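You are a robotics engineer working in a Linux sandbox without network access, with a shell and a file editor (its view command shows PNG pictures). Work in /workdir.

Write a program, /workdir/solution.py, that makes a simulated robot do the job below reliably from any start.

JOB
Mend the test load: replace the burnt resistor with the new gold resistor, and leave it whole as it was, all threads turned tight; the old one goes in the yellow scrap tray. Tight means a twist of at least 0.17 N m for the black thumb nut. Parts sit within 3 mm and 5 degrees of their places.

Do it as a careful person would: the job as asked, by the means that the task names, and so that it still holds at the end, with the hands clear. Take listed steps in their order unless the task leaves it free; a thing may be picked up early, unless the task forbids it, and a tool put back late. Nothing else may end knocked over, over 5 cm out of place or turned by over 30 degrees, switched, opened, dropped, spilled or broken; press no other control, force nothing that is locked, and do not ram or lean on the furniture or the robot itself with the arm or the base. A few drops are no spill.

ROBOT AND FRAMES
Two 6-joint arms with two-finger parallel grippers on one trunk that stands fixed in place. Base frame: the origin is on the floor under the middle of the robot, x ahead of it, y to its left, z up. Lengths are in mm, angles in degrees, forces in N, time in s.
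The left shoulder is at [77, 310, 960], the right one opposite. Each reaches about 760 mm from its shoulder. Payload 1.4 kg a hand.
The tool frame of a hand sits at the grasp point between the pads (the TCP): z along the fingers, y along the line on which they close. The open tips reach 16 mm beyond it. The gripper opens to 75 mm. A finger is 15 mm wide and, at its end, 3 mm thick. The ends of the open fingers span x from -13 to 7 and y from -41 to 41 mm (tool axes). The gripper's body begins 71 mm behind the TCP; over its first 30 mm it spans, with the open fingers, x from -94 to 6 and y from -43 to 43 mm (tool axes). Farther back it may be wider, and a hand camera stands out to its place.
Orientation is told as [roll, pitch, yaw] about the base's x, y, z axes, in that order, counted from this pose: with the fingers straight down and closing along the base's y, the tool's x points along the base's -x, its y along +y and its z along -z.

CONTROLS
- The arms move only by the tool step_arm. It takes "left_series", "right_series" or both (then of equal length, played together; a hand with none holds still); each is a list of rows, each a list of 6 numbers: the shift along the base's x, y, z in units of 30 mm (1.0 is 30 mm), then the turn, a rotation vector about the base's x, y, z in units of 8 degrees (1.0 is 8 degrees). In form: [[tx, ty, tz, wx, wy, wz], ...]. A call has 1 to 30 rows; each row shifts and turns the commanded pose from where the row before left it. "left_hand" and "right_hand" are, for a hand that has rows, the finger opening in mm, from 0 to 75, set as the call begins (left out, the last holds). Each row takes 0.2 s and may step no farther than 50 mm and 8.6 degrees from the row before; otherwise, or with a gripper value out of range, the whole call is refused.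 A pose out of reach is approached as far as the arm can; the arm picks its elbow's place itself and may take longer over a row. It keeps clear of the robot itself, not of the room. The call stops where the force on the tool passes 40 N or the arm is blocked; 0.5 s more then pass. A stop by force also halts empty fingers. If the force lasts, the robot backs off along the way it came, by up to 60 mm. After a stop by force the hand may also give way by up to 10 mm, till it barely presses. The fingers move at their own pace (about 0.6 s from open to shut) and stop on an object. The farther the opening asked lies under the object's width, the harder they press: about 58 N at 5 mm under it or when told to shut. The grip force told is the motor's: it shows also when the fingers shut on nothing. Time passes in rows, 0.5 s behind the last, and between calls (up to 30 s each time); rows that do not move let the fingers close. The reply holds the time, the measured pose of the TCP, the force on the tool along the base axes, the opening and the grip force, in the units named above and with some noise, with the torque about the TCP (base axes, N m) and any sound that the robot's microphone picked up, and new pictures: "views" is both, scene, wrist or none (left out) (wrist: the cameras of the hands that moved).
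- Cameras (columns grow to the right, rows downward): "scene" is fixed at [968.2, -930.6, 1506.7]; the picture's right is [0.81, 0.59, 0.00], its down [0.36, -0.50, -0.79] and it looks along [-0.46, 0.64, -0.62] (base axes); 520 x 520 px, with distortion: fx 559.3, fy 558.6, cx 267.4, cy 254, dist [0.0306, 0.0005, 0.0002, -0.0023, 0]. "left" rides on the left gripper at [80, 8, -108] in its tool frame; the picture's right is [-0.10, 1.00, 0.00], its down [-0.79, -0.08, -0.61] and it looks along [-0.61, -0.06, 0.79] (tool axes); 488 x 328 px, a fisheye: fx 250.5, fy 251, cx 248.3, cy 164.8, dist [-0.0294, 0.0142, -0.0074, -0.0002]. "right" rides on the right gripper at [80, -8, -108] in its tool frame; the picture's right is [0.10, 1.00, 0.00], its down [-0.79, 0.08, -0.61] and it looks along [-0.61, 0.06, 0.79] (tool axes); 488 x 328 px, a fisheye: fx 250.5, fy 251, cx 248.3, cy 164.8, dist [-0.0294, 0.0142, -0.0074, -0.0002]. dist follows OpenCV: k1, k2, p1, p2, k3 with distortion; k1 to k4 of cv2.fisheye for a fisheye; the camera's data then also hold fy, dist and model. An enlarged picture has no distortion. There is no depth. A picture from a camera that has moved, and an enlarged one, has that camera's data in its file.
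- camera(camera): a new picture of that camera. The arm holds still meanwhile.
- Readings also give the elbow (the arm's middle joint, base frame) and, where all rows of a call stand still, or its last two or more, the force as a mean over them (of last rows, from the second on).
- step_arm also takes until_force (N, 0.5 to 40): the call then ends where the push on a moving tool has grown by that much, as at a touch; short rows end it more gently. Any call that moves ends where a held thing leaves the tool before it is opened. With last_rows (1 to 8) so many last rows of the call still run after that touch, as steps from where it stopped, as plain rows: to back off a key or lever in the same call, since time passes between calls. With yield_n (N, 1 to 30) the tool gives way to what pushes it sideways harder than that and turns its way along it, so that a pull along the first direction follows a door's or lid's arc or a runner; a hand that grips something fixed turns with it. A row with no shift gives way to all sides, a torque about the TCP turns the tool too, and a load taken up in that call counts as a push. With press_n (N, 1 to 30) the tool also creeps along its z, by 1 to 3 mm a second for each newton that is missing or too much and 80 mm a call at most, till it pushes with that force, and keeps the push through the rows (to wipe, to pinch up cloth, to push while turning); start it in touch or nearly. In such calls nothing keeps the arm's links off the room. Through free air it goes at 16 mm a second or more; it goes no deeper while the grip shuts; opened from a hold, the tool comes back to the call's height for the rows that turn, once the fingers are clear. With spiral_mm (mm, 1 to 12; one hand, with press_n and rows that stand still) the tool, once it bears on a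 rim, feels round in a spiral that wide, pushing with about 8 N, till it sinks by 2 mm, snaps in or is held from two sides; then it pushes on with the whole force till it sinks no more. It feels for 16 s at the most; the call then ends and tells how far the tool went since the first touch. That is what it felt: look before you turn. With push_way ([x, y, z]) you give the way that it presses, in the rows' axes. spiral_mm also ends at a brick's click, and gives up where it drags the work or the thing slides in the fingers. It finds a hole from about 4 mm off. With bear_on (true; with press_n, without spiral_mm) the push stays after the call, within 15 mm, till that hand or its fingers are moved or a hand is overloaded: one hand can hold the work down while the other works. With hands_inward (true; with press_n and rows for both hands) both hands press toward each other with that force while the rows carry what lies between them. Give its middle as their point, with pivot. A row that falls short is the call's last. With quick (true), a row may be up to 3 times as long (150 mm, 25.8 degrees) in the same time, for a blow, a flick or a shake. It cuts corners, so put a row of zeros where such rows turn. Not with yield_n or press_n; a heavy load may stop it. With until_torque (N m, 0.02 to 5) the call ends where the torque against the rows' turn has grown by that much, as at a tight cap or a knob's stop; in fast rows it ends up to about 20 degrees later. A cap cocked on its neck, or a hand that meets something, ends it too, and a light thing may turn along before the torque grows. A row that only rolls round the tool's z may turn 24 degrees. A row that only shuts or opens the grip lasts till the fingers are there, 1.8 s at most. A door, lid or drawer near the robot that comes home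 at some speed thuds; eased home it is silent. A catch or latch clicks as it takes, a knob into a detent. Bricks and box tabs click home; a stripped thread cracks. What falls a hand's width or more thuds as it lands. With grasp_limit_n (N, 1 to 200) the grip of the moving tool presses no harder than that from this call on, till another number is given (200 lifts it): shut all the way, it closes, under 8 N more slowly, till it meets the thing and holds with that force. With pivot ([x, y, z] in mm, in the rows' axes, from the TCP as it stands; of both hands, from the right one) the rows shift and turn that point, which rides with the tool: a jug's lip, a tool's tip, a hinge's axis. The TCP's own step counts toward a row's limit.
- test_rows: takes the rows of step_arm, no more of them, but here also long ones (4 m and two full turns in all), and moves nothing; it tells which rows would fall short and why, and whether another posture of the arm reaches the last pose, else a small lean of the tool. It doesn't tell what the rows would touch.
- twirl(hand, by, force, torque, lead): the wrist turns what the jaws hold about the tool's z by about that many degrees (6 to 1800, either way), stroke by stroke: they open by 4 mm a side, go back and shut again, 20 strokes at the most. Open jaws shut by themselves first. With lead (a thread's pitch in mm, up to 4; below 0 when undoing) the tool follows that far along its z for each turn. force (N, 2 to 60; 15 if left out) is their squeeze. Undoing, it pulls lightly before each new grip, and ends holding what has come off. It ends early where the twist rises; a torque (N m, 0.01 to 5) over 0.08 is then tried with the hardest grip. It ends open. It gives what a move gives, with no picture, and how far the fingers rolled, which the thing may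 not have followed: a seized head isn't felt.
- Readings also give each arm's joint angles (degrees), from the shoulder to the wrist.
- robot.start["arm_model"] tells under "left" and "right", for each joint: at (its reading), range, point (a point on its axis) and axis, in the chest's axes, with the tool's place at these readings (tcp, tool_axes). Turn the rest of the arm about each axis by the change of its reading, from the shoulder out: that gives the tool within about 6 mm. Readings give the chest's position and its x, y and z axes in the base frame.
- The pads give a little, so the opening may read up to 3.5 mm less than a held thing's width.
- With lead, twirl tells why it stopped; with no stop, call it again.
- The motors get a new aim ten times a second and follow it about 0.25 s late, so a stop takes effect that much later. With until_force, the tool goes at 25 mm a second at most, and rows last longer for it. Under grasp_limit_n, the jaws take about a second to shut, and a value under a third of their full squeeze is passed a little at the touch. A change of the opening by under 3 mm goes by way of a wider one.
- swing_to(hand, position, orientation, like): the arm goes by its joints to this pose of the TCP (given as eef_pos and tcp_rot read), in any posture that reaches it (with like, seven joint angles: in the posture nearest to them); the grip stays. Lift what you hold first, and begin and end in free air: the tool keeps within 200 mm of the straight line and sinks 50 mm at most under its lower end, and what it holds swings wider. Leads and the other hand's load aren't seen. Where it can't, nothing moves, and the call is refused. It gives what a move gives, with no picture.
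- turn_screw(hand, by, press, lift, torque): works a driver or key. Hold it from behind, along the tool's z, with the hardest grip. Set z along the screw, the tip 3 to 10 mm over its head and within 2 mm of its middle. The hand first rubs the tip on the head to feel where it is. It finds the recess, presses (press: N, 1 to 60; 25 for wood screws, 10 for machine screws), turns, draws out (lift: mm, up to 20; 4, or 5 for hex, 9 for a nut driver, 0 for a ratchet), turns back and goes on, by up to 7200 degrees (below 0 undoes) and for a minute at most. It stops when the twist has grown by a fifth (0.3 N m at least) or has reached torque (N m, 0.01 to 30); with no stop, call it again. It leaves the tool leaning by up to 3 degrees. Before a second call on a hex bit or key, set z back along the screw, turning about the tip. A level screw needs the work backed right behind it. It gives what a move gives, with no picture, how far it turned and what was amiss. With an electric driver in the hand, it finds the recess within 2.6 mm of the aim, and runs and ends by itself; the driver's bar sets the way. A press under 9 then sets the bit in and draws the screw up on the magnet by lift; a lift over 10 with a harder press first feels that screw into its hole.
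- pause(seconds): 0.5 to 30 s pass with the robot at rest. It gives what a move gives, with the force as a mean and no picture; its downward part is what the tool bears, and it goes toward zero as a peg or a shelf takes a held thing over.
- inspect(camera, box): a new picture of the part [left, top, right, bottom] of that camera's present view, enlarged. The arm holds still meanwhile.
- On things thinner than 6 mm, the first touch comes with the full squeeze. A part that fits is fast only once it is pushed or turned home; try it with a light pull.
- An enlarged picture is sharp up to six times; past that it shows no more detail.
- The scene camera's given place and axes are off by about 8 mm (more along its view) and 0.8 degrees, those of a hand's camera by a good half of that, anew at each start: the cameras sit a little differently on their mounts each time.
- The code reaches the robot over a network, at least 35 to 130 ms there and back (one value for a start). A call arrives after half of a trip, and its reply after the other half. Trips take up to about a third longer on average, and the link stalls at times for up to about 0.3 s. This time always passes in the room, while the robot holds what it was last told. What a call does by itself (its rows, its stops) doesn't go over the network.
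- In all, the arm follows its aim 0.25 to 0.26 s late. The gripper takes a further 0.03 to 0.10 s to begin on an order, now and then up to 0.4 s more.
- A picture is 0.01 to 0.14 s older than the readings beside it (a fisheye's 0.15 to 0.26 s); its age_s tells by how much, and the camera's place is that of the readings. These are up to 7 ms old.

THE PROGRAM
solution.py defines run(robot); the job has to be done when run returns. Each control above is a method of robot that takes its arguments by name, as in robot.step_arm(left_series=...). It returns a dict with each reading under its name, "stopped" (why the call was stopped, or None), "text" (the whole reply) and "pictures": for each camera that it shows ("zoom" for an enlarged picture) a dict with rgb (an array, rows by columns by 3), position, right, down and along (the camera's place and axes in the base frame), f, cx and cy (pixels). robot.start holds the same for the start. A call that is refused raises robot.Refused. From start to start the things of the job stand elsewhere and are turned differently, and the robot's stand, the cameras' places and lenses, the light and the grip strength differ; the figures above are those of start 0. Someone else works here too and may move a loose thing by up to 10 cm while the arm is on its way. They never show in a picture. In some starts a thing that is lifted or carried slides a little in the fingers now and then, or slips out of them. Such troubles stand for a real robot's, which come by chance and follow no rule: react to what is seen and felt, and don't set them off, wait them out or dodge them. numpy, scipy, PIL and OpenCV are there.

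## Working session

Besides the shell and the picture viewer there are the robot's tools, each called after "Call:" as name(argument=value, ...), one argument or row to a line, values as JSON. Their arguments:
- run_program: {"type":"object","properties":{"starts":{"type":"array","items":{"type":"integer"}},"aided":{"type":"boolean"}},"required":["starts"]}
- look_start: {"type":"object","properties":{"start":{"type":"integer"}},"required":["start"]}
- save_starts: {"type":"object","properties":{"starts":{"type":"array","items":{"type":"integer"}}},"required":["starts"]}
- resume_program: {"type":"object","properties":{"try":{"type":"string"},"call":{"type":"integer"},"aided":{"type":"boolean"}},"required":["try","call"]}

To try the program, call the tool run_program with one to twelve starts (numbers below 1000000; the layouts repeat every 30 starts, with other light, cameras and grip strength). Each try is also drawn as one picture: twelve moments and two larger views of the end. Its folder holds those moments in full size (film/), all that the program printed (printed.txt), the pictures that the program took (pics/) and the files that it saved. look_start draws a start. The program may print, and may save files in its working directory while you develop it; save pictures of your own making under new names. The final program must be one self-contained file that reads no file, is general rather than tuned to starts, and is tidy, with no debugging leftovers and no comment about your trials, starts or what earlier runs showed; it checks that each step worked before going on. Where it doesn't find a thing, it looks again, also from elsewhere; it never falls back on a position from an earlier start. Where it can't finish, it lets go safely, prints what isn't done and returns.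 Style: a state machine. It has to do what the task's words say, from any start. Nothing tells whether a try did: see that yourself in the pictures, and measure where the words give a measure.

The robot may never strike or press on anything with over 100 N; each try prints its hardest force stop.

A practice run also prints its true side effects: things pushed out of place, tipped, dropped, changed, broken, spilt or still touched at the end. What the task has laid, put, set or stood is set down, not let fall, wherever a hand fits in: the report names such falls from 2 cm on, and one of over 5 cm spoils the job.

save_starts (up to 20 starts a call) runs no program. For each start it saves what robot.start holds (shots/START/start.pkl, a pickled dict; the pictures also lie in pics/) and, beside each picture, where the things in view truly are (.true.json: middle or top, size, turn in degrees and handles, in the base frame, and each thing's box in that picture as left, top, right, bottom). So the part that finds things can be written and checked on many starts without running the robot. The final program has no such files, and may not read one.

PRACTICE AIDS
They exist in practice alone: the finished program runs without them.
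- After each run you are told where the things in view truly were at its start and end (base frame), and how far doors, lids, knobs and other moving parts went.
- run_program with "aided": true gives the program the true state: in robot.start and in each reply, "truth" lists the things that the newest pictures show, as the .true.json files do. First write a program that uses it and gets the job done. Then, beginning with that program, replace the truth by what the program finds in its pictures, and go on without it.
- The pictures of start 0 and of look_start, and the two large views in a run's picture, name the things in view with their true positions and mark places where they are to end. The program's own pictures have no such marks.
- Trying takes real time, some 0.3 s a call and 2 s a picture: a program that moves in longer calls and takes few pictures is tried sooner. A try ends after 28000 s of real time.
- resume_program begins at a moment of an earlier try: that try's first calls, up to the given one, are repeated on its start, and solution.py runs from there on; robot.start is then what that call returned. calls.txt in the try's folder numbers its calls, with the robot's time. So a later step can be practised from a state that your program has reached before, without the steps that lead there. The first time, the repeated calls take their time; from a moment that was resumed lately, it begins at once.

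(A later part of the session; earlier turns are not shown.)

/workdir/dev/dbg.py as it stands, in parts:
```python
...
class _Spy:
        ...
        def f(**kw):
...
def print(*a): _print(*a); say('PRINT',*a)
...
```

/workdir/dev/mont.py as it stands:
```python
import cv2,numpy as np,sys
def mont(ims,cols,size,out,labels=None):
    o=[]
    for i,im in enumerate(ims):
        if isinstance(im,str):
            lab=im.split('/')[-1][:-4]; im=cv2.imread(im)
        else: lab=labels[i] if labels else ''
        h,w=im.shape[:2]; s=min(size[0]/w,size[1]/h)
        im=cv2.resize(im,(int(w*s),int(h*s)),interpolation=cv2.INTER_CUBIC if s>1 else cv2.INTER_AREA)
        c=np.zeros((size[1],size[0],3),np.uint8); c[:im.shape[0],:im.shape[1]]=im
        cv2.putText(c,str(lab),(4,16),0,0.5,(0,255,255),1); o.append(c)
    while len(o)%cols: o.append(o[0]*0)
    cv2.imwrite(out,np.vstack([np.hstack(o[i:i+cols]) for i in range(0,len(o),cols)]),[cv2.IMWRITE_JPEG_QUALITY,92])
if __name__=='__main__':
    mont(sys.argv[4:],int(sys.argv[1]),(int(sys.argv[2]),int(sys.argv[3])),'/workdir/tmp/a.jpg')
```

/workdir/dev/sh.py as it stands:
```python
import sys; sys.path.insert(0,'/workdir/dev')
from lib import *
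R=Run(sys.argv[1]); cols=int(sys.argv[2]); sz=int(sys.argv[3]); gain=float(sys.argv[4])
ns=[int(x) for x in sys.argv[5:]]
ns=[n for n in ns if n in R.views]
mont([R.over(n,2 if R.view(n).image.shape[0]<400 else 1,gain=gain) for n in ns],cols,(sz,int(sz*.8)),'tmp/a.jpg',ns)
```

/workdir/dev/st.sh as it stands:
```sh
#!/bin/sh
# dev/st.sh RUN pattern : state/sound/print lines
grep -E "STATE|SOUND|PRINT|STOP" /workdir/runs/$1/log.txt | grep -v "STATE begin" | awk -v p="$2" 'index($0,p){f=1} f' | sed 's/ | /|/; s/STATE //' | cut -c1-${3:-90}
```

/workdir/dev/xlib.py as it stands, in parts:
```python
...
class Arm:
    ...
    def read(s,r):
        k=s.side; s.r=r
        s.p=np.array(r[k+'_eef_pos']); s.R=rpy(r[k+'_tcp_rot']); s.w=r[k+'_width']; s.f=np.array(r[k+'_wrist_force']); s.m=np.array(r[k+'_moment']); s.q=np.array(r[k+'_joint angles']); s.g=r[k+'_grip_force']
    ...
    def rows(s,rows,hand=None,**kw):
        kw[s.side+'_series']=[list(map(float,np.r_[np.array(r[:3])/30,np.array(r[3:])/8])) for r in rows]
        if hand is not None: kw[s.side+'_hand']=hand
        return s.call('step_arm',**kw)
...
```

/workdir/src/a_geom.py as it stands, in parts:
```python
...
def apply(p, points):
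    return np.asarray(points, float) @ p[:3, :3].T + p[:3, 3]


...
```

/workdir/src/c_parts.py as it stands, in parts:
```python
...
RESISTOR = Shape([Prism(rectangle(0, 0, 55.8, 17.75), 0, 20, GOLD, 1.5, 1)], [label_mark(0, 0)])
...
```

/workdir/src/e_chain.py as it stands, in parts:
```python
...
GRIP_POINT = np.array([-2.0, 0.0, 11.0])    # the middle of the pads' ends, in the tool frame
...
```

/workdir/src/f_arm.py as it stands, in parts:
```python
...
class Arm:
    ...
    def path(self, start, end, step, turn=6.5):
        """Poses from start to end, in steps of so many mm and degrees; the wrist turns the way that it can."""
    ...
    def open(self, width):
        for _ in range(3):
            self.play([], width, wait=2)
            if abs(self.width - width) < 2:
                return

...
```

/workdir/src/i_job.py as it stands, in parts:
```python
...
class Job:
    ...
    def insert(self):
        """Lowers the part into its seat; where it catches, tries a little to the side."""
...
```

```bash
cd /workdir; cat > dev/sl.sh <<'E'
#!/bin/sh
awk -F'[][ ]' -v a=$2 -v b=$3 '$2>=a && $2<=b' /workdir/runs/$1/log.txt | grep -v "^\[[0-9 .]*\] TRUTH" | sed 's/  */ /g' | cut -c1-${4:-170}
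E
chmod +x dev/sl.sh; dev/sl.sh 014_start0 384 392; echo; dev/sl.sh 014_start10 322 336 | grep -v settle; echo;  dev/sl.sh 014_start13 351 360; python dev/sh.py 014_start0 3 520 1.2 389 390 391; cp tmp/a.jpg tmp/b.jpg;  python dev/sh.py 014_start13 3 520 1.2 354 355 356
```

```text
[384 630.8] insert.feel at [ 3.2 0.4 29.3] [ 0. 32. 1.] err [-0.8 0.1 4.1 0.1 0.3 0.1] F [-1.1 -0.6 11. ] M [-0.15 0.25 0.05] w 17.1 34.2
[384 630.8] STATE press_home | fit the new resistor tries 0.25
[384 630.8] STATE let_go | fit the new resistor tries 0.25
[385 631.8] let_go.relax at [ 3.4 0.1 30.9] [ 0. 32. 1.] err [ 0.2 -0.2 1.6 -0.2 -0. -0. ] F [ 0.5 -1.3 1.9] M [-0.17 0.09 0.04] w 17.1 34.2
[386 633.0] let_go.open at [ 3.5 0. 31.2] [ 0. 33. 1.] err [ 0.3 -0.3 1.9 0.1 -0.2 0.1] F [-2.5 1.7 0.5] M [ 0.01 0. -0.04] w 32.7 0.0
[387 634.6] let_go.go at [ 4.3 -2. 63.6] [ 0. 33. 1.] err [ 0.8 -2. 2.3 -0.1 -0.3 -0. ] F [-1. 0.9 -1.8] M [-0.02 -0.01 -0.04] w 32.7 0.0
[387 634.6] STATE begin | fit the new resistor tries 0.25
[387 634.6] STATE put_in | fit the new resistor tries 0.5
[388 637.9] travel.go at [-45.8 31.2 109.4] [-36. 8. -0.] err [-1.1 -1.3 2.8 -0.4 0.1 -0.2] F [-4.1 3. -1.3] M [-0.01 -0.02 -0.01] w 32.7 0.0
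[389 637.9] fit case12 [-1.24 -0.51 -0.55] [-0.07 0.27 -0.15] d [-1.24 -0.51 -0.55] sup 0.97 435
[390 637.9] fit BLOCK [-3.44 4.48 21.75] [ 3.29 3.62 -1.63] d [-3.17 4.31 5.19] sup 0.81 90
[390 637.9] fit RESISTOR [-5.69 6. 24.27] [ 4.31 4.77 -2.32] d [-2.25 1.52 2.52] sup 0.38 119
[391 637.9] fit BLOCK [ 1.34 -0.32 14.98] [0.01 0.44 0.49] d [ 1.62 -0.49 -1.58] sup 0.92 51
[391 637.9] fit RESISTOR [ 1.66 -1.37 14.13] [-0.9 -0.3 0.9] d [ 0.31 -1.05 -0.85] sup 0.95 96
[392 641.8] travel.go at [-99.2 239.4 191.6] [ 0. 16. 0.] err [ 0.9 -0.7 1.6 0.1 0.1 0.4] F [ 2.3 -0.6 0. ] M [-0.01 -0.03 -0.01] w 0.0 0.0

[322 547.9] let_go.open at [ 0.2 -0. 29.7] [ 0. 16. 1.] err [ 0.5 0.6 0.5 0.1 -0. -0.1] F [-1. 0.1 1.5] M [0.03 0.01 0. ] w 32.1 0.1
[323 549.5] let_go.go at [ 2.5 1.6 61.8] [ 1. 16. 1.] err [ 2.3 1.6 2.1 -0. -0.1 0.2] F [-0.4 -0.7 -2. ] M [ 0. -0.03 0.04] w 32.1 0.1
[323 549.5] STATE begin | fit the new resistor tries 0.25
[323 549.5] STATE put_in | fit the new resistor tries 0.5
[324 552.2] travel.go at [-48.8 25. 110.1] [-32. 8. -0.] err [-0.4 -2.1 2.9 -0. -0. -0.1] F [ 2.2 -1.1 -0.4] M [ 0.02 -0.03 0.06] w 32.1 0.0
[325 552.2] fit case12 [-1.69 -1.99 0.37] [-0.13 0.16 -0.35] d [-1.69 -1.99 0.37] sup 0.97 410
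[326 552.2] fit BLOCK [-3.4 3.94 21.7 ] [ 2.99 3.71 -1.2 ] d [-1.83 5.6 4.56] sup 0.86 90
[326 552.2] fit RESISTOR [-5.55 5.26 24.06] [ 4.8 4.83 -1.8 ] d [-2.15 1.33 2.36] sup 0.39 118
[327 552.2] fit BLOCK [-8.7 5.75 27.93] [-2.2 5.43 -1.74] d [-7.13 7.41 10.78] sup 0.71 84
[327 552.2] fit RESISTOR [-10.27 7.08 30.14] [ 0.07 7.51 -2.86] d [-1.57 1.33 2.21] sup 0.5 117
[327 552.2] STATE approach | fit the new resistor tries 0.5
[328 555.7] travel.go at [-6.7 4.3 98.8] [-3. 15. -0.] err [ 1.4 -2.6 2.6 -0.3 -0.3 -0.2] F [-3.1 2.7 -0.7] M [ 0.03 0.02 -0.07] w 32.1 0.1
[329 555.7] fit BLOCK [-8.94 2.98 29.2 ] [-2.51 8.12 -0.23] d [ 1.34 -4.1 -0.94] sup 0.82 100
[329 555.7] fit RESISTOR [-8.21 3.65 28.09] [ 1.99 7.74 -0.46] d [ 0.73 0.67 -1.11] sup 0.62 132
[330 557.4] approach.go at [-5.5 3.3 69.3] [-1. 14. 2.] err [ 0.5 0.3 1.7 0.1 -0.2 -0.3] F [-0.2 -0.4 1.8] M [0.01 0.03 0. ] w 32.1 0.0
[332 559.3] fit BLOCK [-2.35 3.15 21.49] [-0.61 7.33 0.04] d [ 5.86 -0.5 -6.59] sup 0.82 100
[332 559.3] fit RESISTOR [ 0.95 13.3 28.33] [90.36 2.43 -1.21] d [ 2.04 0.04 -2.98] sup 0.75 112
[332 559.3] STATE begin | fit the new resistor tries 0.5
[332 559.3] STATE put_in | fit the new resistor tries 0.75
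[333 562.0] travel.go at [-46.3 39.6 119.8] [-29. 8. -0.] err [ 0.7 -0.6 1.6 -0.1 0.1 0.2] F [-1.3 1. -2.2] M [-0.02 -0.03 0.03] w 32.1 0.1
[334 562.0] fit case12 [1.64 1.89 0.06] [-0.02 -0.01 0.35] d [1.64 1.89 0.06] sup 0.97 392
[335 562.0] fit BLOCK [ 0.92 9.69 24.65] [90.12 0.84 0.27] d [-0.03 -3.6 -3.61] sup 0.79 57
[335 562.0] fit RESISTOR [ 1. -1.11 14.16] [-0.75 0.06 0.79] d [ 0.02 -0.83 -0.47] sup 0.79 105
[336 565.6] travel.go at [-98.7 237.1 189.7] [-0. 8. 0.] err [ 1.3 -3. -0.3 0.2 -0.1 -0. ] F [-0.1 0.4 -1.1] M [ 0.04 -0.03 0.07] w 1.0 0.1

[351 568.2] let_go.open at [ 1.3 -0.7 32.3] [-0. 24. 0.] err [ 0.9 -0.9 1.8 -0.2 0.1 0. ] F [-1. 1.3 1.1] M [ 0.01 0. -0.03] w 32.3 0.1
[352 569.8] let_go.go at [ 2.4 -0.7 64. ] [ 0. 23. -0.] err [ 1.1 0.1 1.8 -0.2 0.2 0.1] F [-1.8 0.5 -1.4] M [-0.03 0.03 -0.02] w 32.3 0.2
[352 569.8] STATE begin | fit the new resistor tries 0.25
[352 569.8] STATE put_in | fit the new resistor tries 0.5
[353 572.6] travel.go at [-47.4 27.8 108.3] [-32. 8. -0.] err [-0.3 -0.1 1.7 -0.2 0.1 -0.1] F [-6.3 4.2 -1.1] M [ 0.02 -0.02 0.06] w 32.3 0.0
[354 572.6] fit case12 [-1.29 -2.34 0.48] [-0.01 0.15 -0.35] d [-1.29 -2.34 0.48] sup 0.93 407
[355 572.6] fit BLOCK [-3.16 4.06 20.38] [ 3.56 2.81 -1.33] d [-2.93 4.91 3.7 ] sup 0.7 94
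[355 572.6] fit RESISTOR [-5.45 5.51 23.03] [ 4.69 3.81 -1.77] d [-2.29 1.45 2.65] sup 0.32 125
[356 572.6] fit BLOCK [-5.75 4.65 22.43] [1.42 0.25 0.03] d [-5.51 5.5 5.76] sup 0.73 92
[356 572.6] fit RESISTOR [-6.34 5.59 23.28] [ 4.61 1.54 -0.66] d [-0.6 0.95 0.85] sup 0.45 127
[357 575.1] travel.go at [-45.3 24.9 160.1] [-32. 16. -0.] err [ 1.8 -2.9 0. -0.2 -0.2 -0.4] F [ 0.1 0. -0.9] M [-0.02 0.01 0.03] w 32.3 0.1
[359 575.1] fit BLOCK [ 8. 41. 8.] [0. 0. 0.] d [0. 0. 0.] sup 0.0 0
[359 575.1] fit BLOCK [12.86 39.39 0. ] [0. 0. 0.] d [0. 0. 0.] sup 0.0 0
[359 575.1] fit BLOCK [-7.97 43.96 27.51] [-9.32 6.11 -0.83] d [-11.11 1.34 11.51] sup 0.44 78
[359 575.1] fit RESISTOR [-9.29 44.98 29.48] [-5.95 7.37 -1.16] d [-1.32 1.03 1.97] sup 0.64 132
[359 575.1] fit BLOCK [-6.43 46.49 25.6 ] [ 0.14 2.17 -0.25] d [ 2.57 -0.15 -10.4 ] sup 0.72 95
[359 575.1] fit RESISTOR [-4.52 46.78 22.62] [ 5.21 2.35 -0.4 ] d [ 1.91 0.29 -2.98] sup 0.45 129
[359 575.1] fit BLOCK [-12.42 49.61 48.87] [-8.36 -2.43 0.61] d [ 8.12 -0.86 -6.13] sup 0.44 79
[359 575.1] fit RESISTOR [-13.28 61.32 57.47] [80.34 -2.37 3.87] d [-0.35 0.36 0.17] sup 0.29 46
[360 578.8] travel.go at [-102.5 240. 192. ] [ 0. 16. 0.] err [-2.4 -0. 2. 0.2 0.4 0.1] F [ 3.2 -0.1 1.7] M [0.04 0.04 0.08] w 0.0 38.6
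```

View /workdir/tmp/b.jpg

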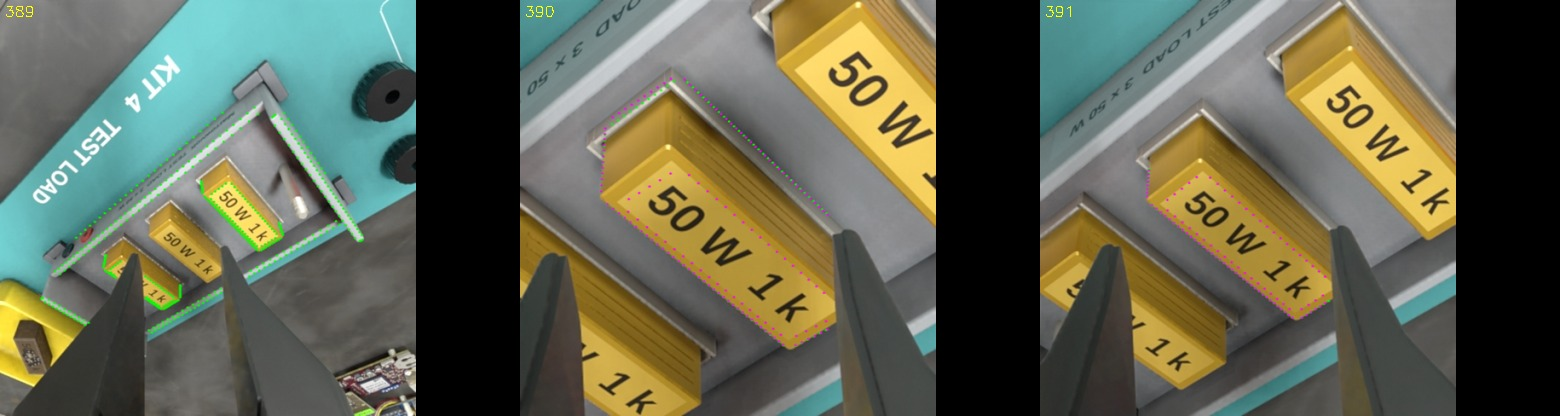

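```bash
cd /workdir; for s in 4 7 24; do echo == $s; dev/st.sh 014_start$s "fit the new" 60| head -22 | tr '\n' ';' | sed 's/fit the new resistor//g'; echo; done; n=$(grep "STATE insert" runs/014_start24/log.txt | head -1 | sed 's/\[\([0-9]*\).*/\1/'); dev/sl.sh 014_start24 $((n-5)) $((n+34)) 150
```

```text
== 4
[312 522.9] put_in| tries 0.25;[316 529.3] plan_hold| tries 0.25;[316 529.3] approach| tries 0.25;[321 536.3] grasp| tries 0.25;[328 547.3] lift| tries 0.25;[332 551.6] carry| tries 0.25;[334 556.8] set_down| tries 0.25;[342 564.0] let_go| tries 0.25;[345 568.2] put_in| tries 0.5;[347 572.2] approach| tries 0.5;[352 578.3] grasp| tries 0.5;[357 585.8] lift| tries 0.5;[361 590.1] carry| tries 0.5;[363 596.0] insert| tries 0.5;[386 623.7] press_home| tries 0.5;[391 628.7] PRINT Could not : the resist;[391 628.7] recover| tries 1.5;[396 633.7] carry| tries 1.5;[398 635.3] insert| tries 1.5;[409 644.1] press_home| tries 1.5;[414 649.1] PRINT Could not : the resist;[414 649.1] recover| tries 2.5;
== 7
[340 551.2] put_in| tries 0.25;[342 554.4] approach| tries 0.25;[347 560.7] grasp| tries 0.25;[352 567.9] lift| tries 0.25;[356 572.3] carry| tries 0.25;[358 575.6] insert| tries 0.25;[375 592.4] press_home| tries 0.25;[380 597.4] PRINT Could not : the resist;[380 597.4] recover| tries 1.25;[385 602.5] carry| tries 1.25;[387 604.1] insert| tries 1.25;[409 627.0] press_home| tries 1.25;[414 632.0] PRINT Could not : the resist;[414 632.0] recover| tries 2.25;[419 637.0] carry| tries 2.25;[421 638.8] insert| tries 2.25;[437 654.7] press_home| tries 2.25;[442 659.8] PRINT Could not : the resist;[442 659.8] recover| tries 3.25;[447 664.8] carry| tries 3.25;[449 666.5] insert| tries 3.25;[468 686.5] press_home| tries 3.25;
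== 24
[329 538.3] put_in| tries 0.25;[331 542.5] approach| tries 0.25;[336 548.0] grasp| tries 0.25;[342 556.9] lift| tries 0.25;[346 561.1] carry| tries 0.25;[348 565.4] insert| tries 0.25;[367 585.8] press_home| tries 0.25;[372 590.5] PRINT Could not : the resist;[372 590.5] recover| tries 1.25;[377 595.3] carry| tries 1.25;[379 596.8] insert| tries 1.25;[407 626.5] press_home| tries 1.25;[412 631.2] PRINT Could not : the resist;[412 631.2] recover| tries 2.25;[417 636.0] carry| tries 2.25;[419 637.5] insert| tries 2.25;[437 655.3] press_home| tries 2.25;[442 660.0] PRINT Could not : the resist;[442 660.0] recover| tries 3.25;[447 664.7] carry| tries 3.25;[449 666.3] insert| tries 3.25;[469 688.0] press_home| tries 3.25;
[343 558.0] lift.feel at [ 21.4 298. 18.9] [-1. 22. 0.] err [-1.3 -0.7 -0. 0. 0.3 -0.2] F [ 0.2 0.5 -2.5] M [ 0. -0.02 -0.01] w 17.1 35.0
[344 559.0] lift.feel at [ 22.1 298.3 20.7] [-1. 22. 0.] err [-0.6 -0.4 -0.9 0. 0.2 -0.2] F [ 0.8 -0.4 -3. ] M [-0.01 -0.02 0.01] w 17.1 34.8
[345 559.9] lift.feel at [ 22.6 298.9 24. ] [-1. 22. 0.] err [-0.1 0.3 -0.2 0. 0.1 -0.1] F [-1.5 0.3 -1.9] M [-0.02 0. -0.01] w 17.1 34.8
[346 561.1] lift.go at [ 21.4 298.2 35.9] [-1. 22. 0.] err [-1.3 -0.7 -0.1 0. 0.1 0. ] F [ 0.1 0.2 -1. ] M [-0.03 -0.04 0.02] w 17.1 35.3
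[346 561.1] STATE carry | fit the new resistor tries 0.25
[347 561.1] fit RESISTOR [ 19.44 298.06 22.77] [-0.37 1.62 -1.25] d [-2.54 -0.91 1.46] sup 0.71 95
[348 565.4] travel.go at [-0.5 1.5 53.5] [-0. 23. 0.] err [-2.1 1.4 -0.5 -0. 0.1 0.1] F [ 0.7 -0.6 0.1] M [0. 0.05 0. ] w 17.1 34.8
[348 565.4] STATE insert | fit the new resistor tries 0.25
[349 565.4] fit case12 [-1.5 -1.85 0.1 ] [ 0.03 0.02 -0.19] d [-1.5 -1.85 0.1 ] sup 0.91 457
[350 565.4] fit RESISTOR [-0.57 2.97 40.36] [0.03 0. 0.3 ] d [ 0.09 -0.29 -0.19] sup 0.65 88
[351 567.7] align.settle at [ 0.6 1.1 38.9] [-0. 24. 0.] err [-1. 1. -1.3 -0.1 -0.2 0.1] F [-0.6 -0.9 0.9] M [ 0.05 -0.03 0.03] w 17.1 34.6
[352 569.5] align.settle at [ 0.2 0.2 39.1] [-0. 23. 0.] err [-1.4 0.1 -1. -0.2 -0. 0.1] F [-0.1 -0.6 1.6] M [0.05 0.02 0.01] w 17.1 34.9
[353 571.2] align.settle at [ 2.4 1.5 39.2] [-0. 23. 1.] err [ 0.8 1.4 -0.9 0.2 0.2 -0.1] F [ 2.2 -3.3 1.6] M [0.04 0.03 0.03] w 17.1 34.6
[354 573.0] align.settle at [ 1.1 1.9 38.5] [-0. 23. 0.] err [-0.5 1.8 -1.5 0. 0.1 -0.1] F [-5.6 5. -0.8] M [-0.04 -0.05 0.05] w 17.1 34.8
[355 574.8] align.settle at [ 1.5 -0.7 41.4] [-0. 23. 0.] err [-0.1 -0.7 1.3 -0.1 0.1 0.1] F [-3.6 3.9 -0.1] M [ 0. -0.04 -0.02] w 17.1 34.9
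[356 574.8] fit case12 [ 1.63 2.33 -0.34] [-0.11 0.14 0.33] d [ 1.63 2.33 -0.34] sup 0.92 451
[357 574.8] fit RESISTOR [-1.4 -3.63 28.56] [-0.25 -0.38 -1.18] d [ 0.44 -0.53 -0.29] sup 0.65 93
[358 577.0] align.settle at [ 2. 0.5 39. ] [ 0. 23. 1.] err [ 0.6 -0. 0.7 0.1 0. 0. ] F [-3.9 3.8 0.3] M [ 0.05 -0.01 0.06] w 17.1 35.0
[359 578.9] align.settle at [ 1.4 -0.9 39. ] [ 0. 23. 1.] err [-0. -1.4 0.7 -0. 0. -0.1] F [-3.5 4.1 -0.1] M [-0.04 -0.02 0. ] w 17.1 34.9
[360 580.6] align.settle at [ 1. 0.4 39. ] [ 1. 23. 0.] err [-0.4 0. 0.6 -0.3 -0.1 -0. ] F [ 0. -0.6 0.6] M [0.01 0.01 0.01] w 17.1 34.5
[361 580.6] fit case12 [-0.48 -0.29 0.11] [ 0.06 -0.08 -0.1 ] d [-0.48 -0.29 0.11] sup 0.93 449
[362 580.6] fit RESISTOR [ 0.02 0.09 25.44] [-0.33 -0. 0.23] d [-0.11 -0.13 -0.31] sup 0.65 86
[363 582.0] insert.feel at [ 1.8 0.2 35.9] [ 1. 23. 0.] err [ 0. -0.5 -0.2 -0.1 -0. 0. ] F [-4.1 3.9 -0.4] M [-0.01 -0.03 -0.02] w 17.1 35.0
[364 583.0] insert.feel at [ 1.4 0.5 33.4] [ 1. 23. 1.] err [-0.4 -0.3 -0.4 0. 0.3 0. ] F [-4.7 3.3 -0.3] M [0.05 0.02 0.01] w 17.1 35.2
[365 583.9] insert.feel at [ 1.6 0. 32. ] [ 1. 23. 1.] err [-0.2 -0.8 0.5 0. 0.2 -0.1] F [ 2.4 -2.8 2. ] M [ 0.02 0.01 -0.15] w 17.1 35.1
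[366 584.9] insert.feel at [ 1.8 0.5 30.9] [ 1. 23. 1.] err [ 0. -0.3 1.7 0. 0.2 -0.1] F [-1. 0.4 4.1] M [-0.04 0.05 -0.06] w 17.1 34.8
[367 585.8] insert.feel at [ 1.6 0.4 30.6] [ 1. 23. 1.] err [-0.2 -0.5 3.7 0. 0.1 -0.1] F [ 3.4 -3.6 7.7] M [-0.11 0.09 -0.04] w 17.1 34.6
[367 585.8] STATE press_home | fit the new resistor tries 0.25
[368 586.8] press_home.feel at [ 1.5 0.4 29.8] [ 1. 23. 0.] err [-0.3 -0.3 4.3 -0.1 -0.1 -0.1] F [ 2. -2.6 10.6] M [-0.12 0.06 -0.05] w 17.1 34.8
[369 587.7] press_home.feel at [ 1.4 0.2 29.7] [ 1. 23. 0.] err [-0.4 -0.5 5.6 -0.1 -0.1 -0.2] F [-4.5 2.7 8.3] M [-0.1 0. 0. ] w 17.1 34.9
[370 588.6] press_home.feel at [ 0.7 -0.4 29.4] [ 0. 23. 0.] err [-1.1 -1.1 6.7 -0.1 -0.1 -0.3] F [-4.3 4. 10.1] M [-0.14 0.04 -0.02] w 17.1 34.9
[371 589.6] press_home.feel at [ 0.6 -0.3 29. ] [ 0. 23. 0.] err [-1.2 -1.1 7.7 -0. -0.1 -0.2] F [-2. 0.4 14.8] M [-0.2 0.07 -0.03] w 17.1 34.3
[372 590.5] press_home.feel at [ 1.1 -0.1 28.9] [ 1. 23. 0.] err [-0.7 -0.9 9. -0. -0. -0.1] F [-2.1 2.2 13. ] M [-0.17 0.1 0. ] w 17.1 34.2
[372 590.5] PRINT Could not fit the new resistor: the resistor does not snap in
[372 590.5] STATE recover | fit the new resistor tries 1.25
[373 591.5] recover.relax at [ 1. -1.1 32.2] [ 0. 23. 0.] err [-0.1 -1. 3.3 0. 0.1 -0.1] F [-5.2 5.4 -1.5] M [ 0. -0.01 -0.03] w 17.1 34.6
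[374 592.4] recover.feel at [ 1. -1.9 35.8] [ 0. 23. 0.] err [-0.1 -1.7 3.6 0. 0.1 -0.1] F [ 1.4 -1.2 0.3] M [-0.01 -0.02 -0.02] w 17.1 35.1
[375 593.4] recover.feel at [ 1.9 -1.8 38.4] [ 0. 23. 0.] err [ 0.8 -1.7 2.9 0. 0.1 -0.1] F [-2.2 2.4 -0.8] M [-0.03 -0.02 -0.03] w 17.1 35.0
[376 594.3] recover.feel at [ 1.8 -1.3 40.1] [ 1. 23. 1.] err [ 0.7 -1.2 1.3 0.1 0.2 0. ] F [-1.4 0.9 -1.2] M [ 0.03 -0.03 0. ] w 17.1 34.7
[377 595.3] recover.feel at [ 1.5 -0.4 42.4] [ 1. 23. 1.] err [ 0.4 -0.2 0.3 0.1 0.2 0. ] F [ 1.1 -0.9 -3. ] M [-0.01 -0.02 -0.06] w 17.1 34.3
[377 595.3] STATE carry | fit the new resistor tries 1.25
[378 595.3] fit RESISTOR [ 0.33 -1.25 28.81] [-0.13 0.06 -0.34] d [ 0.34 -0.47 -0.5 ] sup 0.65 92
[379 596.8] travel.go at [ 2.3 0.9 54.9] [ 1. 23. 1.] err [1.1 0.2 0.4 0.3 0.2 0.4] F [ 1. -1.2 -1.5] M [-0.06 -0.02 -0.02] w 17.1 34.7
[379 596.8] STATE insert | fit the new resistor tries 1.25
[380 596.8] fit case12 [ 0.49 -0.54 1.41] [-0.03 -0.16 0.04] d [ 0.49 -0.54 1.41] sup 0.91 455
[381 596.8] fit RESISTOR [ 0.46 0.94 40.21] [0.33 0.43 0.66] d [-0.16 0.08 -0. ] sup 0.65 91
[382 599.0] align.settle at [ 2. -0. 40.8] [ 1. 23. 1.] err [ 0.6 -0.5 0.5 0. -0.1 0.1] F [0.2 0.4 1.6] M [0.04 0.03 0.05] w 17.1 34.9
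```

```bash
cd /workdir; cat > dev/an32.py <<'E'
import sys,re; sys.path.insert(0,'/workdir/dev')
import glob,pickle,numpy as np
for d in sorted(glob.glob('/workdir/runs/%s_start*'%sys.argv[1])):
    L=open(d+'/log.txt').read().split('\n'); D=pickle.load(open(d+'/dbg.pkl','rb')); V={v['n']:v for v in D['views']}
    on=False
    for l in L:
        m=re.match(r'\[(\d+) ',l)
        if not m: continue
        n=int(m.group(1))
        if 'STATE insert' in l and 'new res' in l: on=True; rows=[]; snap=False
        if not on: continue
        if 'fit RESISTOR' in l: fit=re.sub(' +',' ',l[l.index('RESISTOR')+9:l.index(' d [')]); nv=n; rows=[]
        if 'SOUND' in l: snap=True; rows.append('SNAP')
        if '.feel' in l:
            v=[np.array(x.split(),float) for x in re.findall(r'\[([-\d. e]+)\]',l)[1:]]
            rows.append('%.1f,%.1f,%.1f F%.0f'%(*v[0],v[3][2])); lean=v[1][1]
        if 'STATE let_go' in l or 'STATE recover' in l:
            on=False
            if rows:
                T=V[nv]['truth']; c=[t for t in T if t['name']=='gold resistor']
                print(d[-7:],n,'SNAP' if snap else 'no  ',lean,fit,[(t['centre'],t['yaw'],t['tilt']) for t in c if t['centre'][2]>830],'\n       ',' | '.join(rows[-8:]))
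E
python dev/an32.py 014
```

```text
_start0 384 SNAP 32.0 [ 0.57 0.35 24.42] [-0. 0.17 0.44] [([461.0, -1.0, 834.0], -89.0, 2)] 
        3.7,0.4,35.9 F1 | 3.8,-0.3,34.6 F1 | 3.7,-0.4,33.7 F4 | SNAP | 2.7,-0.6,30.9 F4 | 2.9,0.0,30.2 F8 | 3.2,0.4,29.3 F11
start10 320 SNAP 16.0 [ 0.12 0.23 26.98] [-0.06 0.31 0.05] [([360.0, 100.0, 836.0], -89.0, 2)] 
        0.1,0.5,36.7 F1 | 0.4,0.6,34.1 F1 | 0.5,0.2,32.3 F2 | 0.6,0.1,31.0 F3 | SNAP | 0.1,-0.0,29.6 F6 | -0.3,-0.6,29.2 F11
start13 349 SNAP 24.0 [-0.08 -0.01 27.29] [ 0.17 -0.02 -0.07] [([460.0, 49.0, 836.0], -90.0, 2)] 
        -0.5,0.5,38.8 F-1 | 0.1,1.3,36.9 F-0 | 0.5,1.0,35.5 F-0 | 0.9,0.8,33.0 F1 | SNAP | 0.3,-0.1,31.6 F4 | 0.3,-0.4,31.1 F5 | 0.4,0.2,30.5 F9
start22 362 SNAP 23.0 [-0.08 0.58 25.96] [0.36 0.27 0.62] [([411.0, 151.0, 834.0], -89.0, 2)] 
        1.8,0.5,37.5 F1 | 1.7,0.5,35.2 F2 | 1.4,-0.0,33.4 F4 | 1.2,-0.4,31.8 F5 | SNAP | 0.9,-0.6,30.6 F8 | 1.0,-0.1,30.3 F10
start24 372 no   23.0 [ 0.02 0.09 25.44] [-0.33 -0. 0.23] [([459.0, 0.0, 835.0], -89.0, 1)] 
        1.6,0.0,32.0 F2 | 1.8,0.5,30.9 F4 | 1.6,0.4,30.6 F8 | 1.5,0.4,29.8 F11 | 1.4,0.2,29.7 F8 | 0.7,-0.4,29.4 F10 | 0.6,-0.3,29.0 F15 | 1.1,-0.1,28.9 F13
start24 412 no   23.0 [-0.16 -0.32 25.64] [-0.09 -0.15 -0.22] [([459.0, -1.0, 835.0], -89.0, 1)] 
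        1.3,0.6,31.5 F3 | 1.2,0.6,31.4 F4 | 0.7,-0.3,30.9 F7 | 0.3,-0.3,30.2 F8 | 0.4,-0.2,30.1 F8 | 0.3,-0.2,29.8 F12 | 0.4,-0.1,29.3 F15 | 0.3,-0.3,28.9 F14
start24 442 no   23.0 [-0.04 0.05 25.99] [ 0.16 0.11 -0.2 ] [([459.0, 0.0, 835.0], -89.0, 1)] 
        1.2,-0.3,30.9 F3 | 1.1,-0.2,30.4 F6 | 1.0,-0.0,29.8 F9 | 1.1,0.2,29.6 F10 | 0.8,-0.2,29.6 F12 | 1.3,0.2,28.8 F15 | 1.0,-0.2,28.5 F16 | 0.7,-0.0,28.3 F20
start24 474 no   23.0 [-0.71 0.46 23.89] [ 0.11 -0.02 -0.12] [([459.0, 0.0, 834.0], -89.0, 1)] 
        1.0,0.8,31.6 F2 | 0.4,0.1,30.2 F5 | 0.4,0.2,29.7 F8 | 0.3,0.2,29.0 F10 | 0.4,0.3,28.8 F11 | 0.2,0.1,28.5 F13 | 0.2,0.0,28.5 F14 | 0.3,0.1,28.2 F16
start24 499 no   23.0 [-0.2 -0.87 24.97] [-0.07 0.12 -0.04] [([460.0, -1.0, 834.0], -90.0, 1)] 
        0.6,-0.4,31.2 F4 | 0.7,-0.1,30.8 F6 | 0.9,-0.6,30.1 F7 | 1.1,-0.3,29.8 F9 | 1.0,-0.2,29.6 F11 | 0.9,-0.3,29.3 F12 | 0.1,-0.8,29.0 F14 | 0.3,-0.4,28.6 F18
start24 530 no   23.0 [-0.15 0.57 25.56] [-0.09 -0.09 -0.16] [([460.0, 0.0, 835.0], -89.0, 1)] 
        1.1,0.4,30.7 F2 | 1.0,0.4,30.0 F4 | 0.5,-0.0,29.9 F10 | 0.9,0.5,29.3 F12 | 0.9,0.4,28.9 F12 | 0.7,0.1,28.7 F14 | 0.7,0.1,28.4 F16 | 0.5,0.0,28.2 F18
start25 400 SNAP 23.0 [ 0.69 0.04 26.93] [-0.06 0.11 0.18] [([510.0, 99.0, 836.0], -90.0, 1)] 
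        2.1,-0.2,39.7 F0 | 1.9,-0.6,36.6 F1 | 1.7,-0.3,34.4 F1 | 1.7,-0.2,32.9 F0 | SNAP | 1.4,-0.6,31.6 F3 | 1.1,-1.1,30.8 F9 | 1.0,-0.9,30.2 F10
start29 350 SNAP 22.0 [-0.02 0.58 24.46] [-0.28 0.25 -0.14] [([359.0, 151.0, 834.0], -90.0, 1)] 
        0.1,0.6,32.4 F-0 | 0.1,0.2,31.0 F4 | 0.2,0.8,30.5 F12 | -0.1,0.2,30.3 F13 | -0.0,0.5,30.0 F17 | -0.4,0.4,29.6 F24 | SNAP | -0.4,0.8,28.7 F25
start29 395 SNAP 23.0 [ 0.16 0.3 24.75] [ 0.14 0.06 -0.25] [([360.0, 151.0, 834.0], -89.0, 2)] 
        0.3,0.9,37.1 F1 | 0.5,0.7,34.6 F0 | 0.5,-0.1,33.1 F3 | 0.3,0.5,32.5 F10 | SNAP | 0.1,0.2,30.6 F6
_start3 358 SNAP 23.0 [-0.39 0.27 25.23] [ 0.22 0.06 -0.03] [([409.0, 100.0, 834.0], -90.0, 1)] 
        -0.3,1.1,39.8 F-1 | -0.4,1.1,37.4 F0 | 0.0,0.7,35.3 F1 | SNAP | 0.1,0.6,33.2 F-1 | 0.1,0.6,32.3 F6 | 0.1,0.6,31.9 F11
_start4 391 no   20.0 [ 0.62 -0.23 26.52] [ 0.3 -0.12 0.05] [([510.0, 149.0, 836.0], -90.0, 1)] 
        5.4,-0.7,30.2 F4 | 5.4,-0.4,29.9 F9 | 5.4,-0.2,29.4 F12 | 5.4,-0.1,28.9 F14 | 5.4,-0.0,28.6 F15 | 5.4,0.1,28.5 F18 | 4.7,-0.8,27.8 F18 | 4.9,-0.4,27.8 F20
_start4 414 no   20.0 [ 0.36 0.29 27.26] [-0.13 0.04 0.04] [([510.0, 150.0, 837.0], -90.0, 1)] 
        5.2,-0.7,31.1 F1 | 5.1,-1.0,30.2 F4 | 4.8,-1.5,29.7 F8 | 4.9,-1.4,29.2 F12 | 5.0,-0.9,29.0 F12 | 4.9,-0.6,28.8 F14 | 5.0,-0.2,28.5 F17 | 5.0,0.1,27.9 F19
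_start4 441 no   20.0 [ 0.08 -0.34 25.74] [ 0.14 0.19 -0.16] [([510.0, 149.0, 835.0], -90.0, 1)] 
        4.7,-0.3,30.6 F3 | 4.6,-0.2,30.1 F8 | 4.7,-0.3,29.8 F11 | 4.5,-0.5,29.5 F13 | 4.5,-0.5,29.5 F13 | 4.7,0.3,28.7 F15 | 4.9,0.4,28.5 F14 | 4.6,0.3,28.0 F17
_start4 467 no   20.0 [-0.02 -0.25 24.31] [ 0.01 -0.22 -0.03] [([510.0, 149.0, 834.0], -90.0, 1)] 
        6.2,-1.0,32.6 F1 | 5.4,-0.5,30.8 F3 | 5.1,-1.0,30.4 F6 | 5.2,-0.6,30.2 F8 | 5.1,-1.0,29.5 F10 | 5.2,-0.7,29.2 F13 | 5.0,-0.5,29.4 F14 | 5.1,-0.1,28.6 F18
_start4 502 no   20.0 [-0.18 -0.61 24.54] [-0.05 -0.04 -0.04] [([510.0, 149.0, 834.0], -90.0, 1)] 
        4.8,-1.0,31.0 F2 | 4.7,-0.2,30.3 F8 | 4.7,-0.1,30.1 F9 | 4.5,-0.4,29.6 F12 | 4.4,-0.5,29.2 F14 | 4.4,-0.4,28.9 F14 | 4.5,-0.1,28.7 F16 | 4.4,-0.6,28.4 F17
_start4 525 no   20.0 [ 0.51 -0.25 27.07] [ 0.3 -0.06 0.03] [([511.0, 149.0, 837.0], -90.0, 1)] 
        5.0,-0.9,30.9 F1 | 4.8,-1.4,30.4 F5 | 5.0,-0.8,29.7 F8 | 5.1,-0.4,29.6 F10 | 4.9,-0.9,29.2 F12 | 4.7,-1.0,29.0 F14 | 4.7,-0.8,28.8 F16 | 4.6,-0.6,28.3 F17
_start7 380 no   31.0 [-0.03 0.15 25.43] [-0.06 0.01 -0.03] [([409.0, -1.0, 835.0], -90.0, 1)] 
        1.3,0.3,31.6 F2 | 1.6,-0.4,30.9 F5 | 1.5,-0.4,30.5 F10 | 1.6,0.0,30.2 F12 | 1.8,0.4,29.8 F16 | 1.8,0.4,29.8 F15 | 2.0,0.5,29.3 F19 | 1.8,0.3,29.3 F20
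_start7 414 no   31.0 [ 0.26 -0.3 25.1 ] [-0.06 0.13 0.14] [([410.0, -1.0, 834.0], -90.0, 1)] 
        1.9,0.1,31.9 F4 | 2.0,-0.1,31.1 F7 | 1.9,0.0,30.6 F11 | 1.8,-0.3,30.3 F13 | 2.0,0.2,30.1 F16 | 2.0,0.2,29.9 F16 | 1.8,0.2,29.1 F21 | 1.8,0.1,29.1 F21
_start7 442 no   31.0 [ 0.49 -0.1 25.93] [0.07 0.25 0.03] [([410.0, -1.0, 834.0], -90.0, 0)] 
        1.9,1.0,34.0 F2 | 2.4,0.3,33.2 F2 | 2.0,0.2,32.1 F6 | 2.2,0.4,32.0 F8 | 2.2,0.3,31.7 F8 | 1.8,0.1,31.2 F14 | 2.2,0.4,30.8 F15 | 1.9,0.3,30.7 F17
_start7 473 no   31.0 [ 0.12 0.15 25.96] [-0.28 -0.04 0.19] [([410.0, -1.0, 836.0], -90.0, 1)] 
        2.0,0.6,31.7 F3 | 1.7,0.3,30.9 F6 | 1.6,0.4,30.4 F9 | 1.8,0.3,30.2 F10 | 1.4,0.0,30.0 F12 | 1.6,0.3,29.8 F14 | 1.5,0.4,29.2 F20 | 1.7,0.5,28.8 F20
_start7 502 no   31.0 [-0.02 -0.18 24.29] [-0.07 0.09 0.19] [([410.0, -2.0, 834.0], -90.0, 1)] 
        1.2,0.0,33.4 F1 | 1.5,0.1,31.3 F2 | 1.1,0.4,30.5 F5 | 0.9,0.2,30.3 F8 | 1.3,0.8,30.0 F9 | 1.3,0.2,29.4 F11 | 1.4,0.5,29.2 F15 | 1.2,0.2,28.9 F15
_start7 525 SNAP 32.0 [ 0.45 0.14 24.81] [-0.19 -0.07 0.1 ] [([410.0, -1.0, 835.0], -90.0, 1)] 
        1.5,1.4,35.7 F1 | 2.1,0.7,33.3 F2 | 1.7,0.6,31.2 F4 | 1.2,0.2,30.7 F7 | 1.3,0.1,30.4 F10 | 1.7,0.6,30.2 F13 | SNAP | 1.9,0.8,29.5 F14
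_start7 571 no   23.0 [ 0.41 0.56 24.73] [-0.03 -0.1 0.01] [([411.0, -1.0, 835.0], -91.0, 1)] 
        -0.9,0.2,32.2 F0 | -1.3,-0.0,31.2 F4 | -1.3,-0.0,30.8 F8 | -1.2,0.2,30.3 F8 | -1.4,-0.0,29.9 F10 | -1.6,-0.2,29.6 F13 | -1.8,-0.2,29.4 F16 | -1.7,-0.1,28.9 F16
_start7 598 SNAP 23.0 [-0.21 -0.21 25.45] [-0.17 -0.04 0.01] [([410.0, -1.0, 835.0], -90.0, 1)] 
        -1.4,-0.1,33.9 F3 | -1.2,0.3,31.3 F3 | -1.3,0.3,30.3 F8 | -1.7,-0.0,29.8 F12 | -1.3,0.5,29.8 F13 | -1.6,0.3,29.4 F15 | SNAP | -1.2,0.8,29.1 F17
_start7 636 SNAP 23.0 [-0.3 -0.2 25.01] [0.26 0.01 0.07] [([410.0, -2.0, 835.0], -90.0, 1)] 
        -0.8,1.2,37.3 F-0 | -0.7,0.5,36.6 F1 | -0.6,0.4,34.0 F2 | SNAP | -0.7,0.2,32.4 F3 | -1.0,-0.0,32.1 F5 | -1.0,-0.0,31.6 F11
```

```bash
cd /workdir; cat > dev/an32.py <<'E'
import sys,re; sys.path.insert(0,'/workdir/dev')
from lib import *
for d in sorted(glob.glob('/workdir/runs/%s_start*'%sys.argv[1])):
    L=open(d+'/log.txt').read().split('\n'); D=pickle.load(open(d+'/dbg.pkl','rb')); V={v['n']:v for v in D['views']}
    F={f[0]:f for f in D['fits']}
    on=False
    for l in L:
        m=re.match(r'\[(\d+) ',l)
        if not m: continue
        n=int(m.group(1))
        if 'STATE insert' in l and 'new res' in l: on=True; rows=[]; snap=False
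        if not on: continue
        if 'fit RESISTOR' in l: nv=n; rows=[]; off=F[n][3][:3,3]-apply(V[n]['tool'],GRIP_POINT)
        if 'SOUND' in l: snap=True; rows.append('SNAP')
        if '.feel' in l:
            v=[np.array(x.split(),float) for x in re.findall(r'\[([-\d. e]+)\]',l)[1:]]
            if (v[0]+off)[2]<20: rows.append('%.1f,%.1f,%.1f F%.0f'%(*(v[0]+off),v[3][2])); My=v[4][1]
        if 'STATE let_go' in l or 'STATE recover' in l:
            on=False
            if rows: print(d[-2:],n,'off',off.round(1),' | '.join(rows[:4]+['..']+rows[-2:] if len(rows)>7 else rows),'My',My)
E
python dev/an32.py 014
```

```text
t0 384 off [ -3.7   0.1 -14.4] 0.0,-0.3,19.3 F4 | SNAP | -1.0,-0.5,16.5 F4 | -0.8,0.1,15.8 F8 | -0.5,0.5,14.9 F11 My 0.25
10 320 off [ -1.2  -0.3 -12.8] -0.7,-0.1,19.5 F2 | -0.6,-0.2,18.2 F3 | SNAP | -1.1,-0.3,16.8 F6 | -1.5,-0.9,16.4 F11 My 0.22
13 349 off [ -0.7   0.  -14.9] 0.2,0.8,18.1 F1 | SNAP | -0.4,-0.1,16.7 F4 | -0.4,-0.4,16.2 F5 | -0.3,0.2,15.6 F9 My 0.18
22 362 off [ -2.4   0.2 -14. ] -1.0,0.2,19.4 F4 | -1.2,-0.2,17.8 F5 | SNAP | -1.5,-0.4,16.6 F8 | -1.4,0.1,16.3 F10 My 0.24
24 372 off [ -1.5  -0.5 -13.1] 0.1,-0.5,18.9 F2 | 0.3,0.0,17.8 F4 | 0.1,-0.1,17.5 F8 | 0.0,-0.1,16.7 F11 | .. | -0.9,-0.8,15.9 F15 | -0.4,-0.6,15.8 F13 My 0.1
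24 412 off [ -1.2  -0.6 -13.3] 0.1,-0.0,18.2 F3 | -0.0,-0.0,18.1 F4 | -0.5,-0.9,17.6 F7 | -0.9,-0.9,16.9 F8 | .. | -0.8,-0.7,16.0 F15 | -0.9,-0.9,15.6 F14 My 0.03
24 442 off [ -1.2  -0.6 -13.3] 0.0,-0.6,19.7 F0 | -0.1,-0.9,18.9 F1 | 0.0,-0.9,17.6 F3 | -0.1,-0.8,17.1 F6 | .. | -0.2,-0.8,15.2 F16 | -0.5,-0.6,15.0 F20 My 0.13
24 474 off [ -1.2  -0.6 -13.2] -0.2,0.2,18.4 F2 | -0.8,-0.5,17.0 F5 | -0.8,-0.4,16.5 F8 | -0.9,-0.4,15.8 F10 | .. | -1.0,-0.6,15.3 F14 | -0.9,-0.5,15.0 F16 My 0.1
24 499 off [ -1.8  -0.  -12.8] -1.5,-0.7,19.7 F0 | -1.2,-0.4,18.4 F4 | -1.1,-0.1,18.0 F6 | -0.9,-0.6,17.3 F7 | .. | -1.7,-0.8,16.2 F14 | -1.5,-0.4,15.8 F18 My 0.08
24 530 off [ -1.2  -0.6 -13.3] -0.2,-0.0,18.9 F1 | -0.1,-0.2,17.4 F2 | -0.2,-0.2,16.7 F4 | -0.7,-0.6,16.6 F10 | .. | -0.5,-0.5,15.1 F16 | -0.7,-0.6,14.9 F18 My 0.07
25 400 off [ -1.9  -0.1 -14.7] -0.2,-0.4,19.7 F1 | -0.2,-0.3,18.2 F0 | SNAP | -0.5,-0.7,16.9 F3 | -0.8,-1.2,16.1 F9 | -0.9,-1.0,15.5 F10 My 0.19
29 350 off [  0.2  -0.2 -14.1] 0.3,0.4,18.3 F-0 | 0.3,-0.0,16.9 F4 | 0.4,0.6,16.4 F12 | 0.1,-0.0,16.2 F13 | .. | SNAP | -0.2,0.6,14.6 F25 My 0.3
29 395 off [ -0.5  -0.6 -14.2] -0.0,-0.7,18.9 F3 | -0.2,-0.1,18.3 F10 | SNAP | -0.4,-0.4,16.4 F6 My 0.19
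t3 358 off [ -0.3  -0.2 -16.1] -0.3,0.5,19.2 F1 | SNAP | -0.2,0.4,17.1 F-1 | -0.2,0.4,16.2 F6 | -0.2,0.4,15.8 F11 My 0.1
t4 391 off [ -5.4   0.2 -12.1] 0.1,-0.3,18.6 F2 | 0.0,-0.5,18.1 F4 | 0.0,-0.2,17.8 F9 | 0.0,0.0,17.3 F12 | .. | -0.7,-0.6,15.7 F18 | -0.5,-0.2,15.7 F20 My 0.12
t4 414 off [ -5.4   0.1 -12.1] -0.2,-0.6,19.0 F1 | -0.3,-0.9,18.1 F4 | -0.6,-1.4,17.6 F8 | -0.5,-1.3,17.1 F12 | .. | -0.4,-0.1,16.4 F17 | -0.4,0.2,15.8 F19 My 0.12
t4 441 off [ -5.4   0.2 -12. ] -0.7,-0.1,18.6 F3 | -0.8,-0.0,18.1 F8 | -0.7,-0.1,17.8 F11 | -0.9,-0.3,17.5 F13 | .. | -0.5,0.6,16.5 F14 | -0.8,0.5,16.0 F17 My 0.03
t4 467 off [ -5.4   0.1 -12.1] 0.0,-0.4,18.7 F3 | -0.3,-0.9,18.3 F6 | -0.2,-0.5,18.1 F8 | -0.3,-0.9,17.4 F10 | -0.2,-0.6,17.1 F13 | -0.4,-0.4,17.3 F14 | -0.3,0.0,16.5 F18 My 0.09
t4 502 off [ -5.5   0.2 -12. ] -0.7,-0.8,19.0 F2 | -0.8,-0.0,18.3 F8 | -0.8,0.1,18.1 F9 | -1.0,-0.2,17.6 F12 | .. | -1.0,0.1,16.7 F16 | -1.1,-0.4,16.4 F17 My 0.04
t4 525 off [ -5.4   0.2 -12.1] -0.4,-0.7,18.8 F1 | -0.6,-1.2,18.3 F5 | -0.4,-0.6,17.6 F8 | -0.3,-0.2,17.5 F10 | .. | -0.7,-0.6,16.7 F16 | -0.8,-0.4,16.2 F17 My 0.11
t7 380 off [ -1.7  -0.3 -14.1] -0.1,0.2,19.0 F2 | -0.4,-0.0,17.5 F2 | -0.1,-0.7,16.8 F5 | -0.2,-0.7,16.4 F10 | .. | 0.3,0.2,15.2 F19 | 0.1,-0.0,15.2 F20 My 0.06
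t7 414 off [ -1.7  -0.2 -14.2] -0.2,-0.1,19.0 F1 | 0.2,-0.1,17.7 F4 | 0.3,-0.3,16.9 F7 | 0.2,-0.2,16.4 F11 | .. | 0.1,-0.0,14.9 F21 | 0.1,-0.1,14.9 F21 My 0.14
t7 442 off [ -1.9  -0.2 -14.2] -0.0,0.8,19.8 F2 | 0.5,0.1,19.0 F2 | 0.1,0.0,17.9 F6 | 0.3,0.2,17.8 F8 | .. | 0.3,0.2,16.6 F15 | -0.0,0.1,16.5 F17 My 0.08
t7 473 off [ -1.7  -0.2 -14.4] 0.5,0.4,18.6 F1 | 0.3,0.4,17.3 F3 | 0.0,0.1,16.5 F6 | -0.1,0.2,16.0 F9 | .. | -0.2,0.2,14.8 F20 | 0.0,0.3,14.4 F20 My 0.07
t7 502 off [ -1.7  -0.1 -14.6] -0.5,-0.1,18.8 F1 | -0.2,0.0,16.7 F2 | -0.6,0.3,15.9 F5 | -0.8,0.1,15.7 F8 | .. | -0.3,0.4,14.6 F15 | -0.5,0.1,14.3 F15 My 0.29
t7 525 off [ -1.6  -0.2 -14.7] 0.5,0.5,18.6 F2 | 0.1,0.4,16.5 F4 | -0.4,-0.0,16.0 F7 | -0.3,-0.1,15.7 F10 | 0.1,0.4,15.5 F13 | SNAP | 0.3,0.6,14.8 F14 My 0.28
t7 571 off [  1.1   0.1 -14.3] 0.2,0.3,17.9 F0 | -0.2,0.1,16.9 F4 | -0.2,0.1,16.5 F8 | -0.1,0.3,16.0 F8 | .. | -0.7,-0.1,15.1 F16 | -0.6,-0.0,14.6 F16 My 0.13
t7 598 off [  0.8  -0.3 -14.2] -0.6,-0.4,19.7 F3 | -0.4,0.0,17.1 F3 | -0.5,0.0,16.1 F8 | -0.9,-0.3,15.6 F12 | .. | SNAP | -0.4,0.5,14.9 F17 My 0.29
t7 636 off [  0.5  -0.1 -16. ] -0.1,0.3,18.0 F2 | SNAP | -0.2,0.1,16.4 F3 | -0.5,-0.1,16.1 F5 | -0.5,-0.1,15.6 F11 My 0.12
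```

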